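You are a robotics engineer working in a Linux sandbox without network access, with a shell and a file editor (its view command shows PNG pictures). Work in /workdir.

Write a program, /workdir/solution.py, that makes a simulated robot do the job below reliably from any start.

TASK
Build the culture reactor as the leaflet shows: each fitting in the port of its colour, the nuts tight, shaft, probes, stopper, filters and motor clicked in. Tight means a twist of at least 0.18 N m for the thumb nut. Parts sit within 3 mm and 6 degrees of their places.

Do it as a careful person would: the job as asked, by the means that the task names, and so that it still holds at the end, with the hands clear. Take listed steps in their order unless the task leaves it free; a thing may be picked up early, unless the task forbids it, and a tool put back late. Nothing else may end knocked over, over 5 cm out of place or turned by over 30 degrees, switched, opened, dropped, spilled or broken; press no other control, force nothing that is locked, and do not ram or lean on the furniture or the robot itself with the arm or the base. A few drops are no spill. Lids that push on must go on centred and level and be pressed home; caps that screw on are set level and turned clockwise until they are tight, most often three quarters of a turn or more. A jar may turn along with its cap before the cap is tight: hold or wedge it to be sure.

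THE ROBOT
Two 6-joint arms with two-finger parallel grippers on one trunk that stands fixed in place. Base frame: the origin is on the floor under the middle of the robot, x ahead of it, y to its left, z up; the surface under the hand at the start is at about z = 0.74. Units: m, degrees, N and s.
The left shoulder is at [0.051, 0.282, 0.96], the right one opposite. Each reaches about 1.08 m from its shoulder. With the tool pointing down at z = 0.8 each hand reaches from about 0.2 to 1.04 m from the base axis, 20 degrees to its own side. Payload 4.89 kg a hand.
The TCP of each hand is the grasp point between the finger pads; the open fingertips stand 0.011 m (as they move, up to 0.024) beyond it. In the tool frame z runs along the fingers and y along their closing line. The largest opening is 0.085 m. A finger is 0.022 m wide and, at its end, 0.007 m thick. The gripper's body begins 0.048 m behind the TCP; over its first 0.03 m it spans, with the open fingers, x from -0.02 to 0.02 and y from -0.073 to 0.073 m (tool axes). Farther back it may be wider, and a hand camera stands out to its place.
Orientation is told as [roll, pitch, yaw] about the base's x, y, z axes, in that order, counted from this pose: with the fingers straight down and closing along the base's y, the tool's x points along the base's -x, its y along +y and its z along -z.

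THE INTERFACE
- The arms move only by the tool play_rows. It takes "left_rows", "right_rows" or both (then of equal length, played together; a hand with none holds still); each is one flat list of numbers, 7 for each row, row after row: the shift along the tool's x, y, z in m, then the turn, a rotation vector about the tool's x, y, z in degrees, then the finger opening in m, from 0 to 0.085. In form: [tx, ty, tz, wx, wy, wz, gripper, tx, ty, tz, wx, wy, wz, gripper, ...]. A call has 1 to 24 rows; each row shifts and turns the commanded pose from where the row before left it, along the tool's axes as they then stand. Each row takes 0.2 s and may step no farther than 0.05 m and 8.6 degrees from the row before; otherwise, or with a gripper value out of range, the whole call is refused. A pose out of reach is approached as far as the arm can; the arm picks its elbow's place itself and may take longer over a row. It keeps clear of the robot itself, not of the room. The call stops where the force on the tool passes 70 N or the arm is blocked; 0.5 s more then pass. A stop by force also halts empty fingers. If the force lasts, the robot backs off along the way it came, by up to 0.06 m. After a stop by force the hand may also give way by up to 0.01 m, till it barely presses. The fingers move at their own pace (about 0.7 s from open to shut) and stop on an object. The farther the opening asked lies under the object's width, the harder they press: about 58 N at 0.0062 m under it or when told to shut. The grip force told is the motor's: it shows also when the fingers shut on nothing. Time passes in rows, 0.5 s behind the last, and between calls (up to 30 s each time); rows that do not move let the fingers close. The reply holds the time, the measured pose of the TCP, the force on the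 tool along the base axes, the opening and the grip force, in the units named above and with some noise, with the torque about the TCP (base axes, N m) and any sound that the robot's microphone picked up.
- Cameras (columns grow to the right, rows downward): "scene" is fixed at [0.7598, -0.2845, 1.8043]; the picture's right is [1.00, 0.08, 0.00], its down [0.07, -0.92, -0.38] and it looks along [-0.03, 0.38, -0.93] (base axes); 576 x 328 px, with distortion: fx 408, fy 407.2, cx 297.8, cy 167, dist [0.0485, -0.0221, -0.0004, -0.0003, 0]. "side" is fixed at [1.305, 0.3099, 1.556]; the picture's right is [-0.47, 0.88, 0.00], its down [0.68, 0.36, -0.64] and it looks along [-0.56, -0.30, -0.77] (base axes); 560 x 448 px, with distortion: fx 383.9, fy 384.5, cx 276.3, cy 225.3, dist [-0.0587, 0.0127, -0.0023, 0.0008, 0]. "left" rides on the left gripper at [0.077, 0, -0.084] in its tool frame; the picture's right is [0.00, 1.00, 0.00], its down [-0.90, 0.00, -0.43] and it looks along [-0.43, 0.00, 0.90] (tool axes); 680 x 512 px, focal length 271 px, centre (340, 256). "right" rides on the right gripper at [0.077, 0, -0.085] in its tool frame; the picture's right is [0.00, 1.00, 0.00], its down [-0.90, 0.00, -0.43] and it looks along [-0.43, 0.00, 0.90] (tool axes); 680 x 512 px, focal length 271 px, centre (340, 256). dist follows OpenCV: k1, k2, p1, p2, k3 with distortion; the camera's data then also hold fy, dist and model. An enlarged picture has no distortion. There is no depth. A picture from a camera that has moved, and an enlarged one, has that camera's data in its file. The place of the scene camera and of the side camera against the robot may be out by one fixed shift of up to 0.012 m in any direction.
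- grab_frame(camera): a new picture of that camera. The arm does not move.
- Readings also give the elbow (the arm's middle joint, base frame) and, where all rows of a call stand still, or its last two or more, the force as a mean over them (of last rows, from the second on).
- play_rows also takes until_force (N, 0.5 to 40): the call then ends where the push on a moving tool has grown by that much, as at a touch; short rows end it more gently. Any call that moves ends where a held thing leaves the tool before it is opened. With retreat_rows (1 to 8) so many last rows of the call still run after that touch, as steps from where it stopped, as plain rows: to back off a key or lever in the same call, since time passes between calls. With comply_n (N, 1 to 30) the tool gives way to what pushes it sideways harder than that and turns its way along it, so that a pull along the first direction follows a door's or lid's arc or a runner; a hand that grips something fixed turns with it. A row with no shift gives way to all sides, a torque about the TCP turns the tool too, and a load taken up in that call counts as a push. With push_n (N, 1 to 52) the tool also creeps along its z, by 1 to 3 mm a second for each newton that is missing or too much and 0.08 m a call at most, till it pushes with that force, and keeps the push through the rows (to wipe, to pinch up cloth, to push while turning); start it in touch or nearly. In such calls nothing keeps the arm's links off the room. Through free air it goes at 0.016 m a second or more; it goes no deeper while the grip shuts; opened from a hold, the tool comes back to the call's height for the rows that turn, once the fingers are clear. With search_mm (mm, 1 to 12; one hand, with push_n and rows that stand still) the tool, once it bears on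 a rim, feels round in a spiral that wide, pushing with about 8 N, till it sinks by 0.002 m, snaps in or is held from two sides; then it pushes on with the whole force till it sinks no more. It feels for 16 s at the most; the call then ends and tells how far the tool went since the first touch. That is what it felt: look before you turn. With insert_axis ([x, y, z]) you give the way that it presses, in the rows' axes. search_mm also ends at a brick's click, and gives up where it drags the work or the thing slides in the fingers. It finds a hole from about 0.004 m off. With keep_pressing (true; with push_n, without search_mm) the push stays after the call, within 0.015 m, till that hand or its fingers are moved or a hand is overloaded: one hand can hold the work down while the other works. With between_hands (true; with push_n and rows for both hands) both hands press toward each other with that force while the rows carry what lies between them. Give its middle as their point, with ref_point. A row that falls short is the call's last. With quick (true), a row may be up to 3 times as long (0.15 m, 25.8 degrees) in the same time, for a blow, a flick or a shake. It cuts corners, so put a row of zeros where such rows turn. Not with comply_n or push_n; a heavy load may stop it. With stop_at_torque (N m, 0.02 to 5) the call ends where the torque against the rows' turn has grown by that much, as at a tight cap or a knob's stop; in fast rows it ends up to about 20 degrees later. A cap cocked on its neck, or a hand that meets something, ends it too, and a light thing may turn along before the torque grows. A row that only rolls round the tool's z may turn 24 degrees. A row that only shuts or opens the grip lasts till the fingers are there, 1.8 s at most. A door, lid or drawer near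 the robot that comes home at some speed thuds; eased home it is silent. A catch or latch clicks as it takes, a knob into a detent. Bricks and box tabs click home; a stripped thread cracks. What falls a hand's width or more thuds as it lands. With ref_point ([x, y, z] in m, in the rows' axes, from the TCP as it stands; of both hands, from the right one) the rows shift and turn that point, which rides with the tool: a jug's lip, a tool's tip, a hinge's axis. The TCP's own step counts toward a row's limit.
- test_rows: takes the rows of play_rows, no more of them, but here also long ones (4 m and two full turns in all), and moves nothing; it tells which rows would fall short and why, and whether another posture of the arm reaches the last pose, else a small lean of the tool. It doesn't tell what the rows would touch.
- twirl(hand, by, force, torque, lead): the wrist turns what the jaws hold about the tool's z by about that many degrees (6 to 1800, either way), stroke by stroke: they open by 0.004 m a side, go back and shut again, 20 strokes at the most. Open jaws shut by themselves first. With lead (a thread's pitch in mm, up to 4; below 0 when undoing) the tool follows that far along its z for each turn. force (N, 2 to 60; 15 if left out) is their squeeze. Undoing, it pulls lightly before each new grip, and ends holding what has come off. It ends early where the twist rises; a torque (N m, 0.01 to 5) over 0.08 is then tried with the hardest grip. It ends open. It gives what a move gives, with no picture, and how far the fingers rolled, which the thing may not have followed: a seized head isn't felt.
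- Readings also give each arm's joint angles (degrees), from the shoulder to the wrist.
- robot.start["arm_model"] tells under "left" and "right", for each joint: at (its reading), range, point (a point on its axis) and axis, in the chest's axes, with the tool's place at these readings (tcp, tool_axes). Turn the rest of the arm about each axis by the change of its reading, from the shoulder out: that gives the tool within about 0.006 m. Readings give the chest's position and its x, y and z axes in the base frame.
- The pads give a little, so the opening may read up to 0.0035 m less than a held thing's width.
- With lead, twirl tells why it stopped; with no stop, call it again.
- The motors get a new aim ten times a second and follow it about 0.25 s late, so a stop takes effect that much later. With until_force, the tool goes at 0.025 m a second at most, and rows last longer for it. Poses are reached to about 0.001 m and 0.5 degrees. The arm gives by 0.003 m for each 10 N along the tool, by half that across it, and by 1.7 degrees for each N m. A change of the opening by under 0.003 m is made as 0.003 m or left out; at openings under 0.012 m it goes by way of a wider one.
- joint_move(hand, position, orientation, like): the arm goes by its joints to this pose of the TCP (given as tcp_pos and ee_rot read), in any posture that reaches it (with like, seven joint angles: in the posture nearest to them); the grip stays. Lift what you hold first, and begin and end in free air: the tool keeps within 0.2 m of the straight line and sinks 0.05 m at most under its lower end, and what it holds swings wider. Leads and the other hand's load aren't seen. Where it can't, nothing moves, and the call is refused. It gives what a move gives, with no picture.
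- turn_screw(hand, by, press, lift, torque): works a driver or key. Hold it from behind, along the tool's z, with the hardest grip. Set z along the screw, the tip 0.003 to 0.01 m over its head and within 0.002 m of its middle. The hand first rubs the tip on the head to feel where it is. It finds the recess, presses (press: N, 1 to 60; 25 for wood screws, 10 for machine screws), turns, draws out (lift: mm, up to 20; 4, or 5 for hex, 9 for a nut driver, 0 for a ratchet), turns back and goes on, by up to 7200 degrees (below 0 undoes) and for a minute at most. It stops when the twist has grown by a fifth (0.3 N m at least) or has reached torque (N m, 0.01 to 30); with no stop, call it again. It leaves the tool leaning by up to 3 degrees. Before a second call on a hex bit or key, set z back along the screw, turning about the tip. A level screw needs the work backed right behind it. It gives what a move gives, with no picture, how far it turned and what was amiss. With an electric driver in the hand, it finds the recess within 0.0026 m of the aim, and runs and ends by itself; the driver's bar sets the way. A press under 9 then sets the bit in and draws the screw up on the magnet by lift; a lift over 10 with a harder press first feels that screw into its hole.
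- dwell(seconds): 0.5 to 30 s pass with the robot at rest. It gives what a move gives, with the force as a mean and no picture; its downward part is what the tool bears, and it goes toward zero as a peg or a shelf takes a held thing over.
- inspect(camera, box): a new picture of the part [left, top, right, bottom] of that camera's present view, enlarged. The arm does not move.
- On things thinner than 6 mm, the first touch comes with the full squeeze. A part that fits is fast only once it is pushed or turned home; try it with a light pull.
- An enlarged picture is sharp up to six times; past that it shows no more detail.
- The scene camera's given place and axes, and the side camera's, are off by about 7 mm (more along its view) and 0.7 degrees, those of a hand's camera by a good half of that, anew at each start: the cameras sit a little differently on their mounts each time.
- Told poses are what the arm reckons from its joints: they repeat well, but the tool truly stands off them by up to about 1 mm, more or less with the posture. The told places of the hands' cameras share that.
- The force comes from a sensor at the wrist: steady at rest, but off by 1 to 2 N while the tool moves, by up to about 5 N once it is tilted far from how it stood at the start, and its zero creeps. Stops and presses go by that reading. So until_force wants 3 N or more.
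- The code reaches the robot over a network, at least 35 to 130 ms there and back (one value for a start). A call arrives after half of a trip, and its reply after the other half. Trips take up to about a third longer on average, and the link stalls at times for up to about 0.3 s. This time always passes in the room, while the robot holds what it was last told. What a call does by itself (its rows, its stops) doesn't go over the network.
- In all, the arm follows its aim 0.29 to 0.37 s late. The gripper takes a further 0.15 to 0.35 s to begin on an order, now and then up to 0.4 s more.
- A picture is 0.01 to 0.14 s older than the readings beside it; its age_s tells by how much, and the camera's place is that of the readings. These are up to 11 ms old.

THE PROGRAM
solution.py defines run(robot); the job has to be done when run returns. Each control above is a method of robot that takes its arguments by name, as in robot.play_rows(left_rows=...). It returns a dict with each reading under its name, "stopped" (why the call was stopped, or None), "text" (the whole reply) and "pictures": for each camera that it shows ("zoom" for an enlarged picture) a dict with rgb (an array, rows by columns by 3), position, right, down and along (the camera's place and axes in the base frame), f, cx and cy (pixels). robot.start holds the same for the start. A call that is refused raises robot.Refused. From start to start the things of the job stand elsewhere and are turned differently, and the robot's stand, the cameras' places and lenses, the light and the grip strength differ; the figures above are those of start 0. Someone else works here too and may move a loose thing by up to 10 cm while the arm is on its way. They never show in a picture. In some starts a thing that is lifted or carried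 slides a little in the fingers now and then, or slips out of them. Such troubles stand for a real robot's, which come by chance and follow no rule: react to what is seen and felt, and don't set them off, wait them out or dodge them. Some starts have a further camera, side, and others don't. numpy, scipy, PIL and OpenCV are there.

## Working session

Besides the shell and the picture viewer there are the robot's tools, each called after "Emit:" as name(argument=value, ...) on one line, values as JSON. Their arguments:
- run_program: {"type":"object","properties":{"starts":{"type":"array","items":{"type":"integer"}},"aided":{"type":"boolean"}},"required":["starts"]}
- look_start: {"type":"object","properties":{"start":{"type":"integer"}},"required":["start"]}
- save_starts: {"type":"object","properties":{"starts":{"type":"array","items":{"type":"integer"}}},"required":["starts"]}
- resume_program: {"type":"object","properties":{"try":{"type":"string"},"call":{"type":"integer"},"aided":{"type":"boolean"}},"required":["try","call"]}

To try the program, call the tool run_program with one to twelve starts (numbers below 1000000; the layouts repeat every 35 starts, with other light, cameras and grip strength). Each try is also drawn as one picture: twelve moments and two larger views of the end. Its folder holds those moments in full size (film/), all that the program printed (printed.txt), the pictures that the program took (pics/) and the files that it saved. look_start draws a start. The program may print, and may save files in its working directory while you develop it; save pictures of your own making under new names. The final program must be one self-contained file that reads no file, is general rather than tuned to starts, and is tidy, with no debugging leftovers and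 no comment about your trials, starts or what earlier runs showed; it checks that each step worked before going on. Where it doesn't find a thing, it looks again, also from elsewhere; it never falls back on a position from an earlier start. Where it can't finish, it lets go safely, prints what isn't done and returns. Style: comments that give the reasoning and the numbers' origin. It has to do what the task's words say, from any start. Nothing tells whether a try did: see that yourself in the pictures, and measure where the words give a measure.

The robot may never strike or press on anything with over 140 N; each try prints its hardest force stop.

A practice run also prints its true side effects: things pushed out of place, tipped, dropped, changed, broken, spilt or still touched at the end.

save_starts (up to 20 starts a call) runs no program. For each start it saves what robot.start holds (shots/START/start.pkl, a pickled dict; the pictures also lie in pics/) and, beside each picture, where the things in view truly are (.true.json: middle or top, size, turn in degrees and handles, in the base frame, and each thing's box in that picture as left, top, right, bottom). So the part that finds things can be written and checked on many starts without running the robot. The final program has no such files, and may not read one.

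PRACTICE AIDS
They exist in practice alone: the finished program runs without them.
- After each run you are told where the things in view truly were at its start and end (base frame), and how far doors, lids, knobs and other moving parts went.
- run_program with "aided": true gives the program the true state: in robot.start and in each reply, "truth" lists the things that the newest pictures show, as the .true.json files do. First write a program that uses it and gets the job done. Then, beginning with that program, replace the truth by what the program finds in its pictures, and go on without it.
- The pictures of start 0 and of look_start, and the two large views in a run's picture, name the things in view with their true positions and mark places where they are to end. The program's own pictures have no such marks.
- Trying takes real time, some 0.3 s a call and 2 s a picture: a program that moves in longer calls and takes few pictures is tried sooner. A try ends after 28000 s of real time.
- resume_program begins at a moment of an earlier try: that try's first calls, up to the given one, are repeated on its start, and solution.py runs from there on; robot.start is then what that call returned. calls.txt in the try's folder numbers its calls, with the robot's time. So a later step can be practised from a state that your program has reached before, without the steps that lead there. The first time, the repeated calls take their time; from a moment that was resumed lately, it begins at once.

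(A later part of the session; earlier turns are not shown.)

View /workdir/tmp/a.png

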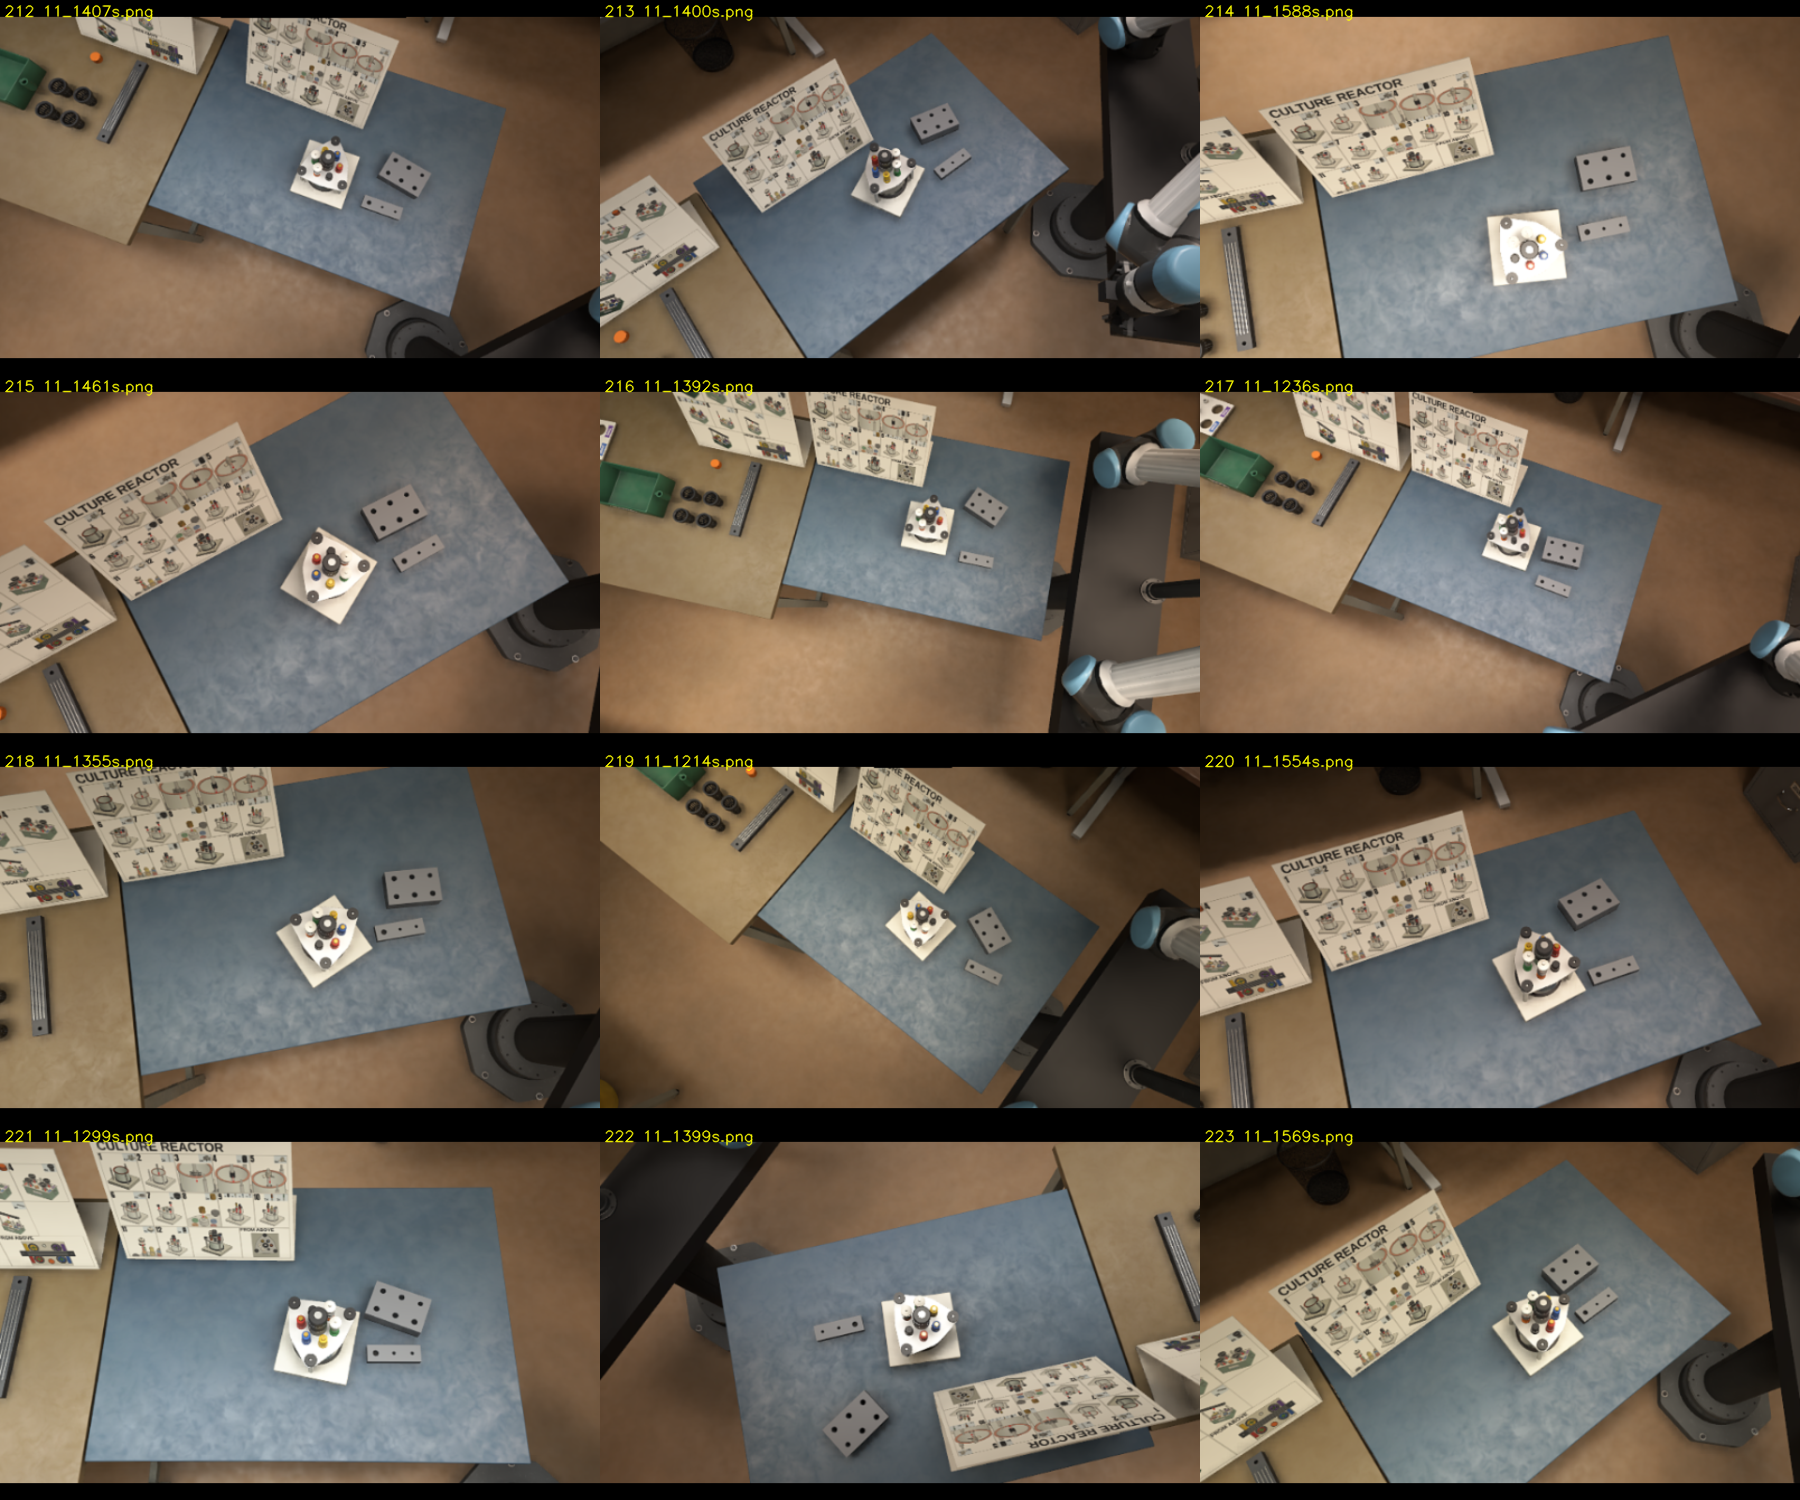

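Emit:
run_program(starts=[224,225,226,227,228,229,230,231,232,233,234,235])

```text
start 224: the program ran to its end; ended at 1156 s after 700 calls; force stops 0; side effects: none; picture: runs/047_start224/film.png
truly, at the start (base frame, m): reactor base middle [0.818, 0.116, 0.806], turned -132.0 degrees; steel impeller middle [0.839, 0.347, 0.75], turned 137.0 degrees; spacer sleeve middle [0.741, 0.293, 0.75], turned -132.0 degrees; plastic impeller middle [0.535, -0.044, 0.75], turned 137.0 degrees; drive coupling middle [0.576, 0.135, 0.749], turned -77.0 degrees; head plate middle [0.98, 0.267, 0.752], turned -7.0 degrees; air pipe middle [0.702, -0.047, 0.804], turned -159.0 degrees; vent condenser middle [0.728, 0.015, 0.787], turned -159.0 degrees; stirrer shaft middle [0.659, -0.063, 0.804], turned -159.0 degrees; thumb nut middle [0.714, 0.391, 0.749], turned -4.0 degrees; thumb nut middle [0.785, 0.39, 0.749], turned -135.0 degrees; thumb nut middle [0.793, 0.482, 0.749], turned -28.0 degrees; acidity probe middle [0.685, -0.002, 0.799], turned -159.0 degrees; oxygen probe middle [0.745, -0.03, 0.799], turned -159.0 degrees; temperature probe middle [0.642, -0.018, 0.794], turned -159.0 degrees; blanking stopper middle [0.595, 0.256, 0.749], turned -47.0 degrees
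truly, at the end (base frame, m): reactor base middle [0.818, 0.116, 0.806], turned -132.0 degrees; steel impeller middle [0.818, 0.116, 0.795], turned 114.0 degrees; spacer sleeve middle [0.819, 0.117, 0.814], turned -135.0 degrees; plastic impeller middle [0.815, 0.118, 0.834], turned 158.0 degrees; drive coupling middle [0.819, 0.117, 0.883], turned -69.0 degrees; head plate middle [0.828, 0.108, 0.862], turned -131.0 degrees; air pipe middle [0.843, 0.143, 0.848], turned -114.0 degrees; vent condenser middle [0.807, 0.15, 0.866], turned -82.0 degrees; stirrer shaft middle [0.818, 0.116, 0.828], turned -144.0 degrees; thumb nut middle [0.873, 0.067, 0.865], turned -55.0 degrees; thumb nut middle [0.827, 0.19, 0.865], turned -176.0 degrees; thumb nut middle [0.746, 0.1, 0.865], turned -90.0 degrees; acidity probe middle [0.795, 0.089, 0.848], turned 146.0 degrees; oxygen probe middle [0.83, 0.082, 0.848], turned -63.0 degrees; temperature probe middle [0.854, 0.109, 0.853], turned -144.0 degrees; blanking stopper middle [0.783, 0.123, 0.866], turned 124.0 degrees
The reactor is built.

start 225: the program ran to its end; ended at 1394 s after 799 calls; force stops 0; side effects: none; picture: runs/047_start225/film.png
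truly, at the start (base frame, m): reactor base middle [0.915, 0.043, 0.806], turned -131.0 degrees; steel impeller middle [0.786, 0.225, 0.75], turned -168.0 degrees; spacer sleeve middle [0.916, 0.39, 0.75], turned -97.0 degrees; plastic impeller middle [0.862, 0.282, 0.75], turned 129.0 degrees; drive coupling middle [0.853, -0.108, 0.749], turned 32.0 degrees; head plate middle [1.082, 0.212, 0.752], turned -124.0 degrees; air pipe middle [0.754, -0.122, 0.804], turned -137.0 degrees; vent condenser middle [0.755, -0.056, 0.787], turned -137.0 degrees; stirrer shaft middle [0.72, -0.154, 0.804], turned -137.0 degrees; thumb nut middle [0.94, 0.306, 0.749], turned -69.0 degrees; thumb nut middle [0.937, 0.443, 0.749], turned -165.0 degrees; thumb nut middle [0.891, 0.217, 0.749], turned -150.0 degrees; acidity probe middle [0.721, -0.087, 0.799], turned -137.0 degrees; oxygen probe middle [0.788, -0.091, 0.799], turned -137.0 degrees; temperature probe middle [0.688, -0.119, 0.794], turned -137.0 degrees; blanking stopper middle [0.731, -0.301, 0.749], turned 8.0 degrees
truly, at the end (base frame, m): reactor base middle [0.797, 0.092, 0.806], turned -137.0 degrees; steel impeller middle [0.797, 0.092, 0.795], turned 167.0 degrees; spacer sleeve middle [0.798, 0.092, 0.814], turned -131.0 degrees; plastic impeller middle [0.796, 0.095, 0.834], turned 112.0 degrees; drive coupling middle [0.798, 0.092, 0.883], turned 56.0 degrees; head plate middle [0.806, 0.082, 0.862], turned -138.0 degrees; air pipe middle [0.824, 0.116, 0.848], turned -168.0 degrees; vent condenser middle [0.79, 0.127, 0.866], turned 153.0 degrees; stirrer shaft middle [0.797, 0.092, 0.828], turned -119.0 degrees; thumb nut middle [0.724, 0.083, 0.865], turned -119.0 degrees; thumb nut middle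 [0.813, 0.165, 0.865], turned 153.0 degrees; thumb nut middle [0.848, 0.038, 0.865], turned 160.0 degrees; acidity probe middle [0.771, 0.068, 0.848], turned 153.0 degrees; oxygen probe middle [0.805, 0.057, 0.848], turned -138.0 degrees; temperature probe middle [0.832, 0.081, 0.853], turned -126.0 degrees; blanking stopper middle [0.763, 0.103, 0.866], turned 135.0 degrees
spacer sleeve, attempt 1: the spacer sleeve is not where it was
The reactor is built.

start 226: the program ran to its end; ended at 1338 s after 812 calls; force stops 0; side effects: none; picture: runs/047_start226/film.png
truly, at the start (base frame, m): reactor base middle [0.698, -0.035, 0.806], turned 168.0 degrees; steel impeller middle [0.7, 0.165, 0.75], turned 41.0 degrees; spacer sleeve middle [0.746, 0.218, 0.75], turned -57.0 degrees; plastic impeller middle [0.345, -0.006, 0.75], turned 169.0 degrees; drive coupling middle [0.351, 0.06, 0.749], turned -28.0 degrees; head plate middle [0.99, -0.105, 0.752], turned 20.0 degrees; air pipe middle [0.5, -0.124, 0.804], turned 179.0 degrees; vent condenser middle [0.546, -0.077, 0.787], turned 179.0 degrees; stirrer shaft middle [0.454, -0.124, 0.804], turned 179.0 degrees; thumb nut middle [0.85, -0.165, 0.749], turned -165.0 degrees; thumb nut middle [0.861, 0.026, 0.749], turned 104.0 degrees; thumb nut middle [0.979, 0.059, 0.749], turned -84.0 degrees; acidity probe middle [0.5, -0.076, 0.799], turned 179.0 degrees; oxygen probe middle [0.546, -0.125, 0.799], turned 179.0 degrees; temperature probe middle [0.454, -0.076, 0.794], turned 179.0 degrees; blanking stopper middle [0.392, -0.072, 0.749], turned 23.0 degrees
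truly, at the end (base frame, m): reactor base middle [0.698, -0.035, 0.806], turned 168.0 degrees; steel impeller middle [0.698, -0.035, 0.795], turned 37.0 degrees; spacer sleeve middle [0.698, -0.035, 0.814], turned -76.0 degrees; plastic impeller middle [0.695, -0.033, 0.834], turned 148.0 degrees; drive coupling middle [0.698, -0.035, 0.883], turned -51.0 degrees; head plate middle [0.695, -0.048, 0.862], turned 168.0 degrees; air pipe middle [0.733, -0.043, 0.848], turned -131.0 degrees; vent condenser middle [0.722, -0.009, 0.866], turned -72.0 degrees; stirrer shaft middle [0.698, -0.035, 0.828], turned 179.0 degrees; thumb nut middle [0.682, -0.108, 0.865], turned -158.0 degrees; thumb nut middle [0.766, -0.007, 0.865], turned 66.0 degrees; thumb nut middle [0.647, 0.019, 0.865], turned 137.0 degrees; acidity probe middle [0.663, -0.028, 0.848], turned 98.0 degrees; oxygen probe middle [0.674, -0.062, 0.848], turned -124.0 degrees; temperature probe middle [0.709, -0.069, 0.853], turned 167.0 degrees; blanking stopper middle [0.687, -0.001, 0.866], turned 124.0 degrees
The reactor is built.

start 227: the program ran to its end; ended at 1642 s after 947 calls; force stops 0; side effects: none; picture: runs/047_start227/film.png
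truly, at the start (base frame, m): reactor base middle [0.897, 0.049, 0.806], turned -29.0 degrees; steel impeller middle [0.835, 0.35, 0.75], turned 102.0 degrees; spacer sleeve middle [1.018, 0.157, 0.75], turned 45.0 degrees; plastic impeller middle [0.629, 0.207, 0.75], turned -31.0 degrees; drive coupling middle [0.645, -0.221, 0.749], turned -42.0 degrees; head plate middle [1.105, 0.254, 0.752], turned 29.0 degrees; air pipe middle [0.769, -0.113, 0.804], turned -127.0 degrees; vent condenser middle [0.759, -0.047, 0.787], turned -127.0 degrees; stirrer shaft middle [0.741, -0.149, 0.804], turned -127.0 degrees; thumb nut middle [0.976, 0.336, 0.749], turned -168.0 degrees; thumb nut middle [0.673, 0.096, 0.749], turned -166.0 degrees; thumb nut middle [1.013, 0.377, 0.749], turned -54.0 degrees; acidity probe middle [0.731, -0.084, 0.799], turned -127.0 degrees; oxygen probe middle [0.797, -0.076, 0.799], turned -127.0 degrees; temperature probe middle [0.703, -0.12, 0.794], turned -127.0 degrees; blanking stopper middle [0.634, 0.138, 0.749], turned -51.0 degrees
truly, at the end (base frame, m): reactor base middle [0.814, 0.145, 0.806], turned -21.0 degrees; steel impeller middle [0.814, 0.145, 0.795], turned 133.0 degrees; spacer sleeve middle [0.814, 0.144, 0.814], turned 47.0 degrees; plastic impeller middle [0.816, 0.143, 0.834], turned -31.0 degrees; drive coupling middle [0.645, -0.221, 0.749], turned -42.0 degrees; head plate middle [0.819, 0.156, 0.862], turned -21.0 degrees; air pipe middle [0.769, -0.113, 0.804], turned -127.0 degrees; vent condenser middle [0.759, -0.047, 0.787], turned -127.0 degrees; stirrer shaft middle [0.814, 0.145, 0.828], turned -106.0 degrees; thumb nut middle [0.742, 0.127, 0.865], turned 141.0 degrees; thumb nut middle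 [0.84, 0.214, 0.865], turned 161.0 degrees; thumb nut middle [1.085, 0.076, 0.749], turned 144.0 degrees; acidity probe middle [0.731, -0.084, 0.799], turned -127.0 degrees; oxygen probe middle [0.797, -0.076, 0.799], turned -127.0 degrees; temperature probe middle [0.703, -0.12, 0.794], turned -127.0 degrees; blanking stopper middle [0.634, 0.138, 0.749], turned -51.0 degrees
steel impeller, attempt 1: the steel impeller slipped out of the fingers
thumb nut, attempt 1: the thumb nut slipped out of the fingers
thumb nut, attempt 2: there is no way to bring the thumb nut to its place
thumb nut, attempt 3: there is no way to bring the thumb nut to its place
thumb nut, attempt 4: there is no way to bring the thumb nut to its place
thumb nut, attempt 5: there is no way to bring the thumb nut to its place
thumb nut, attempt 6: there is no way to bring the thumb nut to its place
thumb nut, attempt 7: there is no way to bring the thumb nut to its place
thumb nut, attempt 8: there is no way to bring the thumb nut to its place
Stopped: the thumb nut could not be fitted. Not fitted: thumb nut, drive coupling, blanking stopper, temperature probe, oxygen probe, acidity probe, vent condenser, air pipe, filter, filter, motor

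start 228: the program ran to its end; ended at 1905 s after 1064 calls; force stops 0; side effects: none; picture: runs/047_start228/film.png
truly, at the start (base frame, m): reactor base middle [0.863, 0.089, 0.806], turned 44.0 degrees; steel impeller middle [0.904, 0.281, 0.75], turned -110.0 degrees; spacer sleeve middle [0.784, 0.329, 0.75], turned 18.0 degrees; plastic impeller middle [0.781, 0.253, 0.75], turned -121.0 degrees; drive coupling middle [0.512, -0.02, 0.749], turned 156.0 degrees; head plate middle [1.084, 0.343, 0.752], turned -64.0 degrees; air pipe middle [0.807, -0.118, 0.804], turned -144.0 degrees; vent condenser middle [0.817, -0.052, 0.787], turned -144.0 degrees; stirrer shaft middle [0.77, -0.145, 0.804], turned -144.0 degrees; thumb nut middle [0.865, 0.388, 0.749], turned -76.0 degrees; thumb nut middle [0.936, 0.209, 0.749], turned -168.0 degrees; thumb nut middle [0.763, 0.176, 0.749], turned -64.0 degrees; acidity probe middle [0.779, -0.079, 0.799], turned -144.0 degrees; oxygen probe middle [0.845, -0.091, 0.799], turned -144.0 degrees; temperature probe middle [0.742, -0.106, 0.794], turned -144.0 degrees; blanking stopper middle [0.592, 0.218, 0.749], turned 121.0 degrees
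truly, at the end (base frame, m): reactor base middle [0.805, 0.136, 0.806], turned 43.0 degrees; steel impeller middle [0.806, 0.136, 0.795], turned -105.0 degrees; spacer sleeve middle [0.805, 0.136, 0.814], turned 6.0 degrees; plastic impeller middle [0.803, 0.133, 0.834], turned -128.0 degrees; drive coupling middle [0.805, 0.136, 0.883], turned 179.0 degrees; head plate middle [0.797, 0.146, 0.862], turned 43.0 degrees; air pipe middle [0.78, 0.112, 0.848], turned -105.0 degrees; vent condenser middle [0.814, 0.101, 0.866], turned -140.0 degrees; stirrer shaft middle [0.805, 0.136, 0.828], turned -118.0 degrees; thumb nut middle [0.755, 0.19, 0.865], turned -111.0 degrees; thumb nut middle [0.879, 0.146, 0.865], turned 141.0 degrees; thumb nut middle [0.789, 0.064, 0.865], turned 171.0 degrees; acidity probe middle [0.832, 0.161, 0.848], turned 153.0 degrees; oxygen probe middle [0.798, 0.172, 0.848], turned -171.0 degrees; temperature probe middle [0.771, 0.147, 0.853], turned -127.0 degrees; blanking stopper middle [0.84, 0.126, 0.866], turned 151.0 degrees
steel impeller, attempt 1: the steel impeller slipped out of the fingers
thumb nut, attempt 1: the thumb nut slipped out of the fingers
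thumb nut, attempt 2: the base is not where it was
air pipe, attempt 1: the air pipe slipped out of the fingers
The reactor is built.

start 229: the program ran to its end; ended at 1399 s after 805 calls; force stops 0; side effects: none; picture: runs/047_start229/film.png
truly, at the start (base frame, m): reactor base middle [0.926, 0.125, 0.806], turned 138.0 degrees; steel impeller middle [0.681, 0.091, 0.75], turned -87.0 degrees; spacer sleeve middle [0.821, 0.275, 0.75], turned -42.0 degrees; plastic impeller middle [0.724, 0.228, 0.75], turned -145.0 degrees; drive coupling middle [0.633, -0.216, 0.749], turned -40.0 degrees; head plate middle [1.087, 0.347, 0.752], turned -138.0 degrees; air pipe middle [0.822, -0.067, 0.804], turned -115.0 degrees; vent condenser middle [0.798, -0.005, 0.787], turned -115.0 degrees; stirrer shaft middle [0.803, -0.109, 0.804], turned -115.0 degrees; thumb nut middle [0.732, 0.142, 0.749], turned -6.0 degrees; thumb nut middle [0.955, 0.458, 0.749], turned 46.0 degrees; thumb nut middle [0.882, 0.299, 0.749], turned 117.0 degrees; acidity probe middle [0.778, -0.047, 0.799], turned -115.0 degrees; oxygen probe middle [0.841, -0.025, 0.799], turned -115.0 degrees; temperature probe middle [0.759, -0.089, 0.794], turned -115.0 degrees; blanking stopper middle [0.598, 0.145, 0.749], turned 77.0 degrees
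truly, at the end (base frame, m): reactor base middle [0.826, 0.175, 0.806], turned 143.0 degrees; steel impeller middle [0.827, 0.175, 0.795], turned -83.0 degrees; spacer sleeve middle [0.827, 0.174, 0.814], turned -44.0 degrees; plastic impeller middle [0.824, 0.174, 0.834], turned -157.0 degrees; drive coupling middle [0.827, 0.175, 0.883], turned -2.0 degrees; head plate middle [0.818, 0.164, 0.862], turned 142.0 degrees; air pipe middle [0.855, 0.153, 0.848], turned -158.0 degrees; vent condenser middle [0.86, 0.187, 0.866], turned -51.0 degrees; stirrer shaft middle [0.826, 0.175, 0.828], turned -92.0 degrees; thumb nut middle [0.782, 0.115, 0.865], turned -53.0 degrees; thumb nut middle [0.804, 0.245, 0.865], turned -4.0 degrees; thumb nut middle [0.9, 0.172, 0.865], turned 73.0 degrees; acidity probe middle [0.798, 0.196, 0.848], turned 172.0 degrees; oxygen probe middle [0.793, 0.16, 0.848], turned 153.0 degrees; temperature probe middle [0.822, 0.139, 0.853], turned -128.0 degrees; blanking stopper middle [0.831, 0.21, 0.866], turned 149.0 degrees
The reactor is built.

start 230: the program ran to its end; ended at 1371 s after 806 calls; force stops 0; side effects: none; picture: runs/047_start230/film.png
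truly, at the start (base frame, m): reactor base middle [0.829, 0.14, 0.806], turned 49.0 degrees; steel impeller middle [0.816, 0.355, 0.75], turned -98.0 degrees; spacer sleeve middle [0.496, -0.021, 0.75], turned 136.0 degrees; plastic impeller middle [0.637, 0.202, 0.75], turned 11.0 degrees; drive coupling middle [0.558, -0.075, 0.749], turned -64.0 degrees; head plate middle [0.995, 0.246, 0.752], turned -135.0 degrees; air pipe middle [0.735, -0.034, 0.804], turned -144.0 degrees; vent condenser middle [0.744, 0.032, 0.787], turned -144.0 degrees; stirrer shaft middle [0.698, -0.061, 0.804], turned -144.0 degrees; thumb nut middle [0.734, 0.426, 0.749], turned -158.0 degrees; thumb nut middle [0.952, 0.361, 0.749], turned 19.0 degrees; thumb nut middle [1.021, 0.397, 0.749], turned -55.0 degrees; acidity probe middle [0.707, 0.005, 0.799], turned -144.0 degrees; oxygen probe middle [0.772, -0.006, 0.799], turned -144.0 degrees; temperature probe middle [0.67, -0.022, 0.794], turned -144.0 degrees; blanking stopper middle [0.652, 0.324, 0.749], turned 103.0 degrees
truly, at the end (base frame, m): reactor base middle [0.82, 0.149, 0.806], turned 50.0 degrees; steel impeller middle [0.821, 0.149, 0.795], turned -123.0 degrees; spacer sleeve middle [0.821, 0.149, 0.814], turned 169.0 degrees; plastic impeller middle [0.824, 0.15, 0.834], turned 10.0 degrees; drive coupling middle [0.821, 0.149, 0.883], turned -45.0 degrees; head plate middle [0.81, 0.158, 0.862], turned 51.0 degrees; air pipe middle [0.797, 0.122, 0.848], turned -92.0 degrees; vent condenser middle [0.833, 0.116, 0.866], turned -78.0 degrees; stirrer shaft middle [0.82, 0.149, 0.828], turned -130.0 degrees; thumb nut middle [0.763, 0.196, 0.865], turned 132.0 degrees; thumb nut middle [0.815, 0.076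, 0.865], turned -31.0 degrees; thumb nut middle [0.892, 0.169, 0.865], turned -109.0 degrees; acidity probe middle [0.843, 0.178, 0.848], turned 161.0 degrees; oxygen probe middle [0.807, 0.183, 0.848], turned -61.0 degrees; temperature probe middle [0.784, 0.156, 0.853], turned -127.0 degrees; blanking stopper middle [0.855, 0.144, 0.866], turned 148.0 degrees
head plate, attempt 1: the head plate slipped out of the fingers
The reactor is built.

start 231: the program ran to its end; ended at 1360 s after 793 calls; force stops 0; side effects: none; picture: runs/047_start231/film.png
truly, at the start (base frame, m): reactor base middle [0.89, 0.155, 0.806], turned -141.0 degrees; steel impeller middle [0.852, 0.323, 0.75], turned -75.0 degrees; spacer sleeve middle [0.916, 0.496, 0.75], turned 43.0 degrees; plastic impeller middle [0.971, 0.414, 0.75], turned 54.0 degrees; drive coupling middle [0.668, 0.205, 0.749], turned -25.0 degrees; head plate middle [1.094, 0.346, 0.752], turned 38.0 degrees; air pipe middle [0.802, -0.016, 0.804], turned -134.0 degrees; vent condenser middle [0.8, 0.051, 0.787], turned -134.0 degrees; stirrer shaft middle [0.77, -0.049, 0.804], turned -134.0 degrees; thumb nut middle [0.84, 0.437, 0.749], turned 55.0 degrees; thumb nut middle [0.764, 0.223, 0.749], turned 170.0 degrees; thumb nut middle [0.99, 0.258, 0.749], turned -155.0 degrees; acidity probe middle [0.768, 0.018, 0.799], turned -134.0 degrees; oxygen probe middle [0.835, 0.017, 0.799], turned -134.0 degrees; temperature probe middle [0.736, -0.015, 0.794], turned -134.0 degrees; blanking stopper middle [0.879, -0.125, 0.749], turned -147.0 degrees
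truly, at the end (base frame, m): reactor base middle [0.83, 0.202, 0.806], turned -141.0 degrees; steel impeller middle [0.831, 0.202, 0.795], turned -85.0 degrees; spacer sleeve middle [0.831, 0.202, 0.814], turned 31.0 degrees; plastic impeller middle [0.833, 0.204, 0.834], turned 39.0 degrees; drive coupling middle [0.83, 0.202, 0.883], turned -25.0 degrees; head plate middle [0.838, 0.191, 0.862], turned -141.0 degrees; air pipe middle [0.858, 0.224, 0.848], turned -81.0 degrees; vent condenser middle [0.825, 0.237, 0.866], turned 159.0 degrees; stirrer shaft middle [0.83, 0.202, 0.828], turned -110.0 degrees; thumb nut middle [0.851, 0.273, 0.865], turned 10.0 degrees; thumb nut middle [0.877, 0.144, 0.865], turned 132.0 degrees; thumb nut middle [0.757, 0.197, 0.865], turned 168.0 degrees; acidity probe middle [0.802, 0.179, 0.848], turned 150.0 degrees; oxygen probe middle [0.835, 0.166, 0.848], turned -62.0 degrees; temperature probe middle [0.864, 0.188, 0.853], turned -81.0 degrees; blanking stopper middle [0.796, 0.214, 0.866], turned 134.0 degrees
The reactor is built.

start 232: the program ran to its end; ended at 1571 s after 882 calls; force stops 0; side effects: none; picture: runs/047_start232/film.png
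truly, at the start (base frame, m): reactor base middle [0.787, -0.085, 0.806], turned -178.0 degrees; steel impeller middle [0.602, -0.232, 0.75], turned 95.0 degrees; spacer sleeve middle [0.557, 0.028, 0.75], turned -114.0 degrees; plastic impeller middle [0.903, 0.101, 0.75], turned -172.0 degrees; drive coupling middle [0.636, 0.105, 0.749], turned -142.0 degrees; head plate middle [1.006, -0.124, 0.752], turned -1.0 degrees; air pipe middle [0.562, -0.156, 0.804], turned 171.0 degrees; vent condenser middle [0.615, -0.116, 0.787], turned 171.0 degrees; stirrer shaft middle [0.516, -0.149, 0.804], turned 171.0 degrees; thumb nut middle [0.741, 0.048, 0.749], turned 164.0 degrees; thumb nut middle [0.724, 0.108, 0.749], turned -49.0 degrees; thumb nut middle [0.975, 0.089, 0.749], turned 176.0 degrees; acidity probe middle [0.569, -0.109, 0.799], turned 171.0 degrees; oxygen probe middle [0.607, -0.163, 0.799], turned 171.0 degrees; temperature probe middle [0.524, -0.101, 0.794], turned 171.0 degrees; blanking stopper middle [0.666, 0.061, 0.749], turned 110.0 degrees
truly, at the end (base frame, m): reactor base middle [0.787, -0.085, 0.806], turned -178.0 degrees; steel impeller middle [0.787, -0.085, 0.795], turned 98.0 degrees; spacer sleeve middle [0.787, -0.086, 0.814], turned -129.0 degrees; plastic impeller middle [0.784, -0.085, 0.834], turned -178.0 degrees; drive coupling middle [0.787, -0.085, 0.883], turned -159.0 degrees; head plate middle [0.788, -0.098, 0.862], turned -177.0 degrees; air pipe middle [0.823, -0.084, 0.848], turned -148.0 degrees; vent condenser middle [0.804, -0.054, 0.866], turned -128.0 degrees; stirrer shaft middle [0.787, -0.085, 0.828], turned 174.0 degrees; thumb nut middle [0.79, -0.159, 0.865], turned 107.0 degrees; thumb nut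 middle [0.846, -0.041, 0.865], turned -93.0 degrees; thumb nut middle [0.725, -0.045, 0.865], turned 118.0 degrees; acidity probe middle [0.751, -0.087, 0.848], turned 114.0 degrees; oxygen probe middle [0.771, -0.117, 0.848], turned 62.0 degrees; temperature probe middle [0.806, -0.116, 0.853], turned 162.0 degrees; blanking stopper middle [0.768, -0.055, 0.866], turned 159.0 degrees
thumb nut, attempt 1: the thumb nut is not where it was
filter, attempt 1: the filter is not where it was
The reactor is built.

start 233: the program ran to its end; ended at 1327 s after 718 calls; force stops 0; side effects: none; picture: runs/047_start233/film.png
truly, at the start (base frame, m): reactor base middle [0.826, 0.112, 0.806], turned -131.0 degrees; steel impeller middle [0.912, -0.027, 0.75], turned -175.0 degrees; spacer sleeve middle [0.53, -0.044, 0.75], turned -54.0 degrees; plastic impeller middle [0.805, 0.436, 0.75], turned 12.0 degrees; drive coupling middle [0.538, -0.195, 0.749], turned -120.0 degrees; head plate middle [1.034, 0.273, 0.752], turned -127.0 degrees; air pipe middle [0.707, -0.083, 0.804], turned -135.0 degrees; vent condenser middle [0.706, -0.017, 0.787], turned -135.0 degrees; stirrer shaft middle [0.675, -0.116, 0.804], turned -135.0 degrees; thumb nut middle [0.947, 0.355, 0.749], turned 77.0 degrees; thumb nut middle [0.848, 0.286, 0.749], turned 133.0 degrees; thumb nut middle [0.756, 0.232, 0.749], turned -100.0 degrees; acidity probe middle [0.673, -0.049, 0.799], turned -135.0 degrees; oxygen probe middle [0.74, -0.05, 0.799], turned -135.0 degrees; temperature probe middle [0.641, -0.082, 0.794], turned -135.0 degrees; blanking stopper middle [0.696, 0.203, 0.749], turned -39.0 degrees
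truly, at the end (base frame, m): reactor base middle [0.813, 0.108, 0.806], turned -129.0 degrees; steel impeller middle [0.813, 0.108, 0.795], turned -134.0 degrees; spacer sleeve middle [0.812, 0.108, 0.814], turned -41.0 degrees; plastic impeller middle [0.816, 0.107, 0.834], turned -9.0 degrees; drive coupling middle [0.813, 0.108, 0.883], turned -90.0 degrees; head plate middle [0.823, 0.1, 0.862], turned -129.0 degrees; air pipe middle [0.836, 0.136, 0.848], turned -70.0 degrees; vent condenser middle [0.801, 0.141, 0.866], turned -99.0 degrees; stirrer shaft middle [0.813, 0.108, 0.828], turned -120.0 degrees; thumb nut middle [0.741, 0.087, 0.865], turned 22.0 degrees; thumb nut middle [0.817, 0.182, 0.865], turned 88.0 degrees; thumb nut middle [0.87, 0.061, 0.865], turned -158.0 degrees; acidity probe middle [0.79, 0.08, 0.848], turned 149.0 degrees; oxygen probe middle [0.826, 0.074, 0.848], turned -59.0 degrees; temperature probe middle [0.849, 0.102, 0.853], turned -139.0 degrees; blanking stopper middle [0.778, 0.114, 0.866], turned -163.0 degrees
The reactor is built.

start 234: the program ran to its end; ended at 1407 s after 777 calls; force stops 0; side effects: none; picture: runs/047_start234/film.png
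truly, at the start (base frame, m): reactor base middle [0.719, -0.004, 0.806], turned -178.0 degrees; steel impeller middle [0.766, 0.183, 0.75], turned 88.0 degrees; spacer sleeve middle [0.613, 0.204, 0.75], turned 168.0 degrees; plastic impeller middle [0.755, 0.247, 0.75], turned -133.0 degrees; drive coupling middle [0.448, 0.046, 0.749], turned -44.0 degrees; head plate middle [0.978, -0.014, 0.752], turned 72.0 degrees; air pipe middle [0.529, -0.111, 0.804], turned 169.0 degrees; vent condenser middle [0.583, -0.073, 0.787], turned 169.0 degrees; stirrer shaft middle [0.484, -0.102, 0.804], turned 169.0 degrees; thumb nut middle [0.569, 0.243, 0.749], turned 101.0 degrees; thumb nut middle [0.666, 0.242, 0.749], turned -141.0 degrees; thumb nut middle [0.864, 0.158, 0.749], turned 28.0 degrees; acidity probe middle [0.538, -0.064, 0.799], turned 169.0 degrees; oxygen probe middle [0.574, -0.12, 0.799], turned 169.0 degrees; temperature probe middle [0.493, -0.055, 0.794], turned 169.0 degrees; blanking stopper middle [0.411, -0.059, 0.749], turned 131.0 degrees
truly, at the end (base frame, m): reactor base middle [0.719, -0.003, 0.806], turned -178.0 degrees; steel impeller middle [0.719, -0.004, 0.795], turned 80.0 degrees; spacer sleeve middle [0.719, -0.003, 0.814], turned 163.0 degrees; plastic impeller middle [0.716, -0.005, 0.834], turned -148.0 degrees; drive coupling middle [0.719, -0.003, 0.883], turned -67.0 degrees; head plate middle [0.719, -0.016, 0.862], turned -178.0 degrees; air pipe middle [0.755, -0.001, 0.848], turned -148.0 degrees; vent condenser middle [0.736, 0.029, 0.866], turned -137.0 degrees; stirrer shaft middle [0.719, -0.003, 0.828], turned 172.0 degrees; thumb nut middle [0.722, -0.077, 0.865], turned 28.0 degrees; thumb nut middle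 [0.778, 0.041, 0.865], turned 156.0 degrees; thumb nut middle [0.657, 0.037, 0.865], turned -25.0 degrees; acidity probe middle [0.683, -0.004, 0.848], turned 93.0 degrees; oxygen probe middle [0.702, -0.035, 0.848], turned 71.0 degrees; temperature probe middle [0.738, -0.033, 0.853], turned 165.0 degrees; blanking stopper middle [0.7, 0.027, 0.866], turned 164.0 degrees
motor, attempt 1: something holds the arm up
motor, attempt 2: the motor cannot be put in as it is held
The reactor is built.

start 235: the program ran to its end; ended at 1920 s after 1102 calls; force stops 0; side effects: none; picture: runs/047_start235/film.png
truly, at the start (base frame, m): reactor base middle [0.715, -0.011, 0.806], turned -80.0 degrees; steel impeller middle [0.621, 0.127, 0.75], turned -89.0 degrees; spacer sleeve middle [0.451, 0.12, 0.75], turned -64.0 degrees; plastic impeller middle [0.464, 0.169, 0.75], turned -166.0 degrees; drive coupling middle [0.578, 0.209, 0.749], turned -149.0 degrees; head plate middle [1.005, -0.032, 0.752], turned -129.0 degrees; air pipe middle [0.455, -0.084, 0.804], turned 180.0 degrees; vent condenser middle [0.501, -0.036, 0.787], turned 180.0 degrees; stirrer shaft middle [0.409, -0.084, 0.804], turned 180.0 degrees; thumb nut middle [0.672, 0.212, 0.749], turned 177.0 degrees; thumb nut middle [0.826, 0.244, 0.749], turned -168.0 degrees; thumb nut middle [0.846, 0.148, 0.749], turned -39.0 degrees; acidity probe middle [0.455, -0.036, 0.799], turned 180.0 degrees; oxygen probe middle [0.501, -0.084, 0.799], turned 180.0 degrees; temperature probe middle [0.409, -0.036, 0.794], turned 180.0 degrees; blanking stopper middle [0.272, -0.085, 0.749], turned 114.0 degrees
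truly, at the end (base frame, m): reactor base middle [0.715, -0.011, 0.806], turned -80.0 degrees; steel impeller middle [0.715, -0.011, 0.795], turned -89.0 degrees; spacer sleeve middle [0.714, -0.011, 0.814], turned -80.0 degrees; plastic impeller middle [0.712, -0.01, 0.834], turned 171.0 degrees; drive coupling middle [0.715, -0.011, 0.883], turned 21.0 degrees; head plate middle [0.728, -0.008, 0.862], turned -79.0 degrees; air pipe middle [0.709, 0.025, 0.848], turned -65.0 degrees; vent condenser middle [0.681, 0.002, 0.866], turned -119.0 degrees; stirrer shaft middle [0.715, -0.011, 0.828], turned 172.0 degrees; thumb nut middle [0.788, 0.002, 0.865], turned 126.0 degrees; thumb nut middle [0.684, -0.078, 0.865], turned 129.0 degrees; thumb nut middle [0.662, 0.041, 0.865], turned -76.0 degrees; acidity probe middle [0.722, -0.046, 0.848], turned 126.0 degrees; oxygen probe middle [0.749, -0.023, 0.848], turned 102.0 degrees; temperature probe middle [0.742, 0.013, 0.853], turned 171.0 degrees; blanking stopper middle [0.688, -0.034, 0.866], turned -68.0 degrees
drive coupling, attempt 1: the drive coupling slipped out of the fingers
drive coupling, attempt 2: the drive coupling lies otherwise than thought
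drive coupling, attempt 3: the drive coupling lies otherwise than thought
drive coupling, attempt 4: the drive coupling lies otherwise than thought
blanking stopper, attempt 1: the blanking stopper is not where it was
air pipe, attempt 1: the air pipe slipped out of the fingers
The reactor is built.
```

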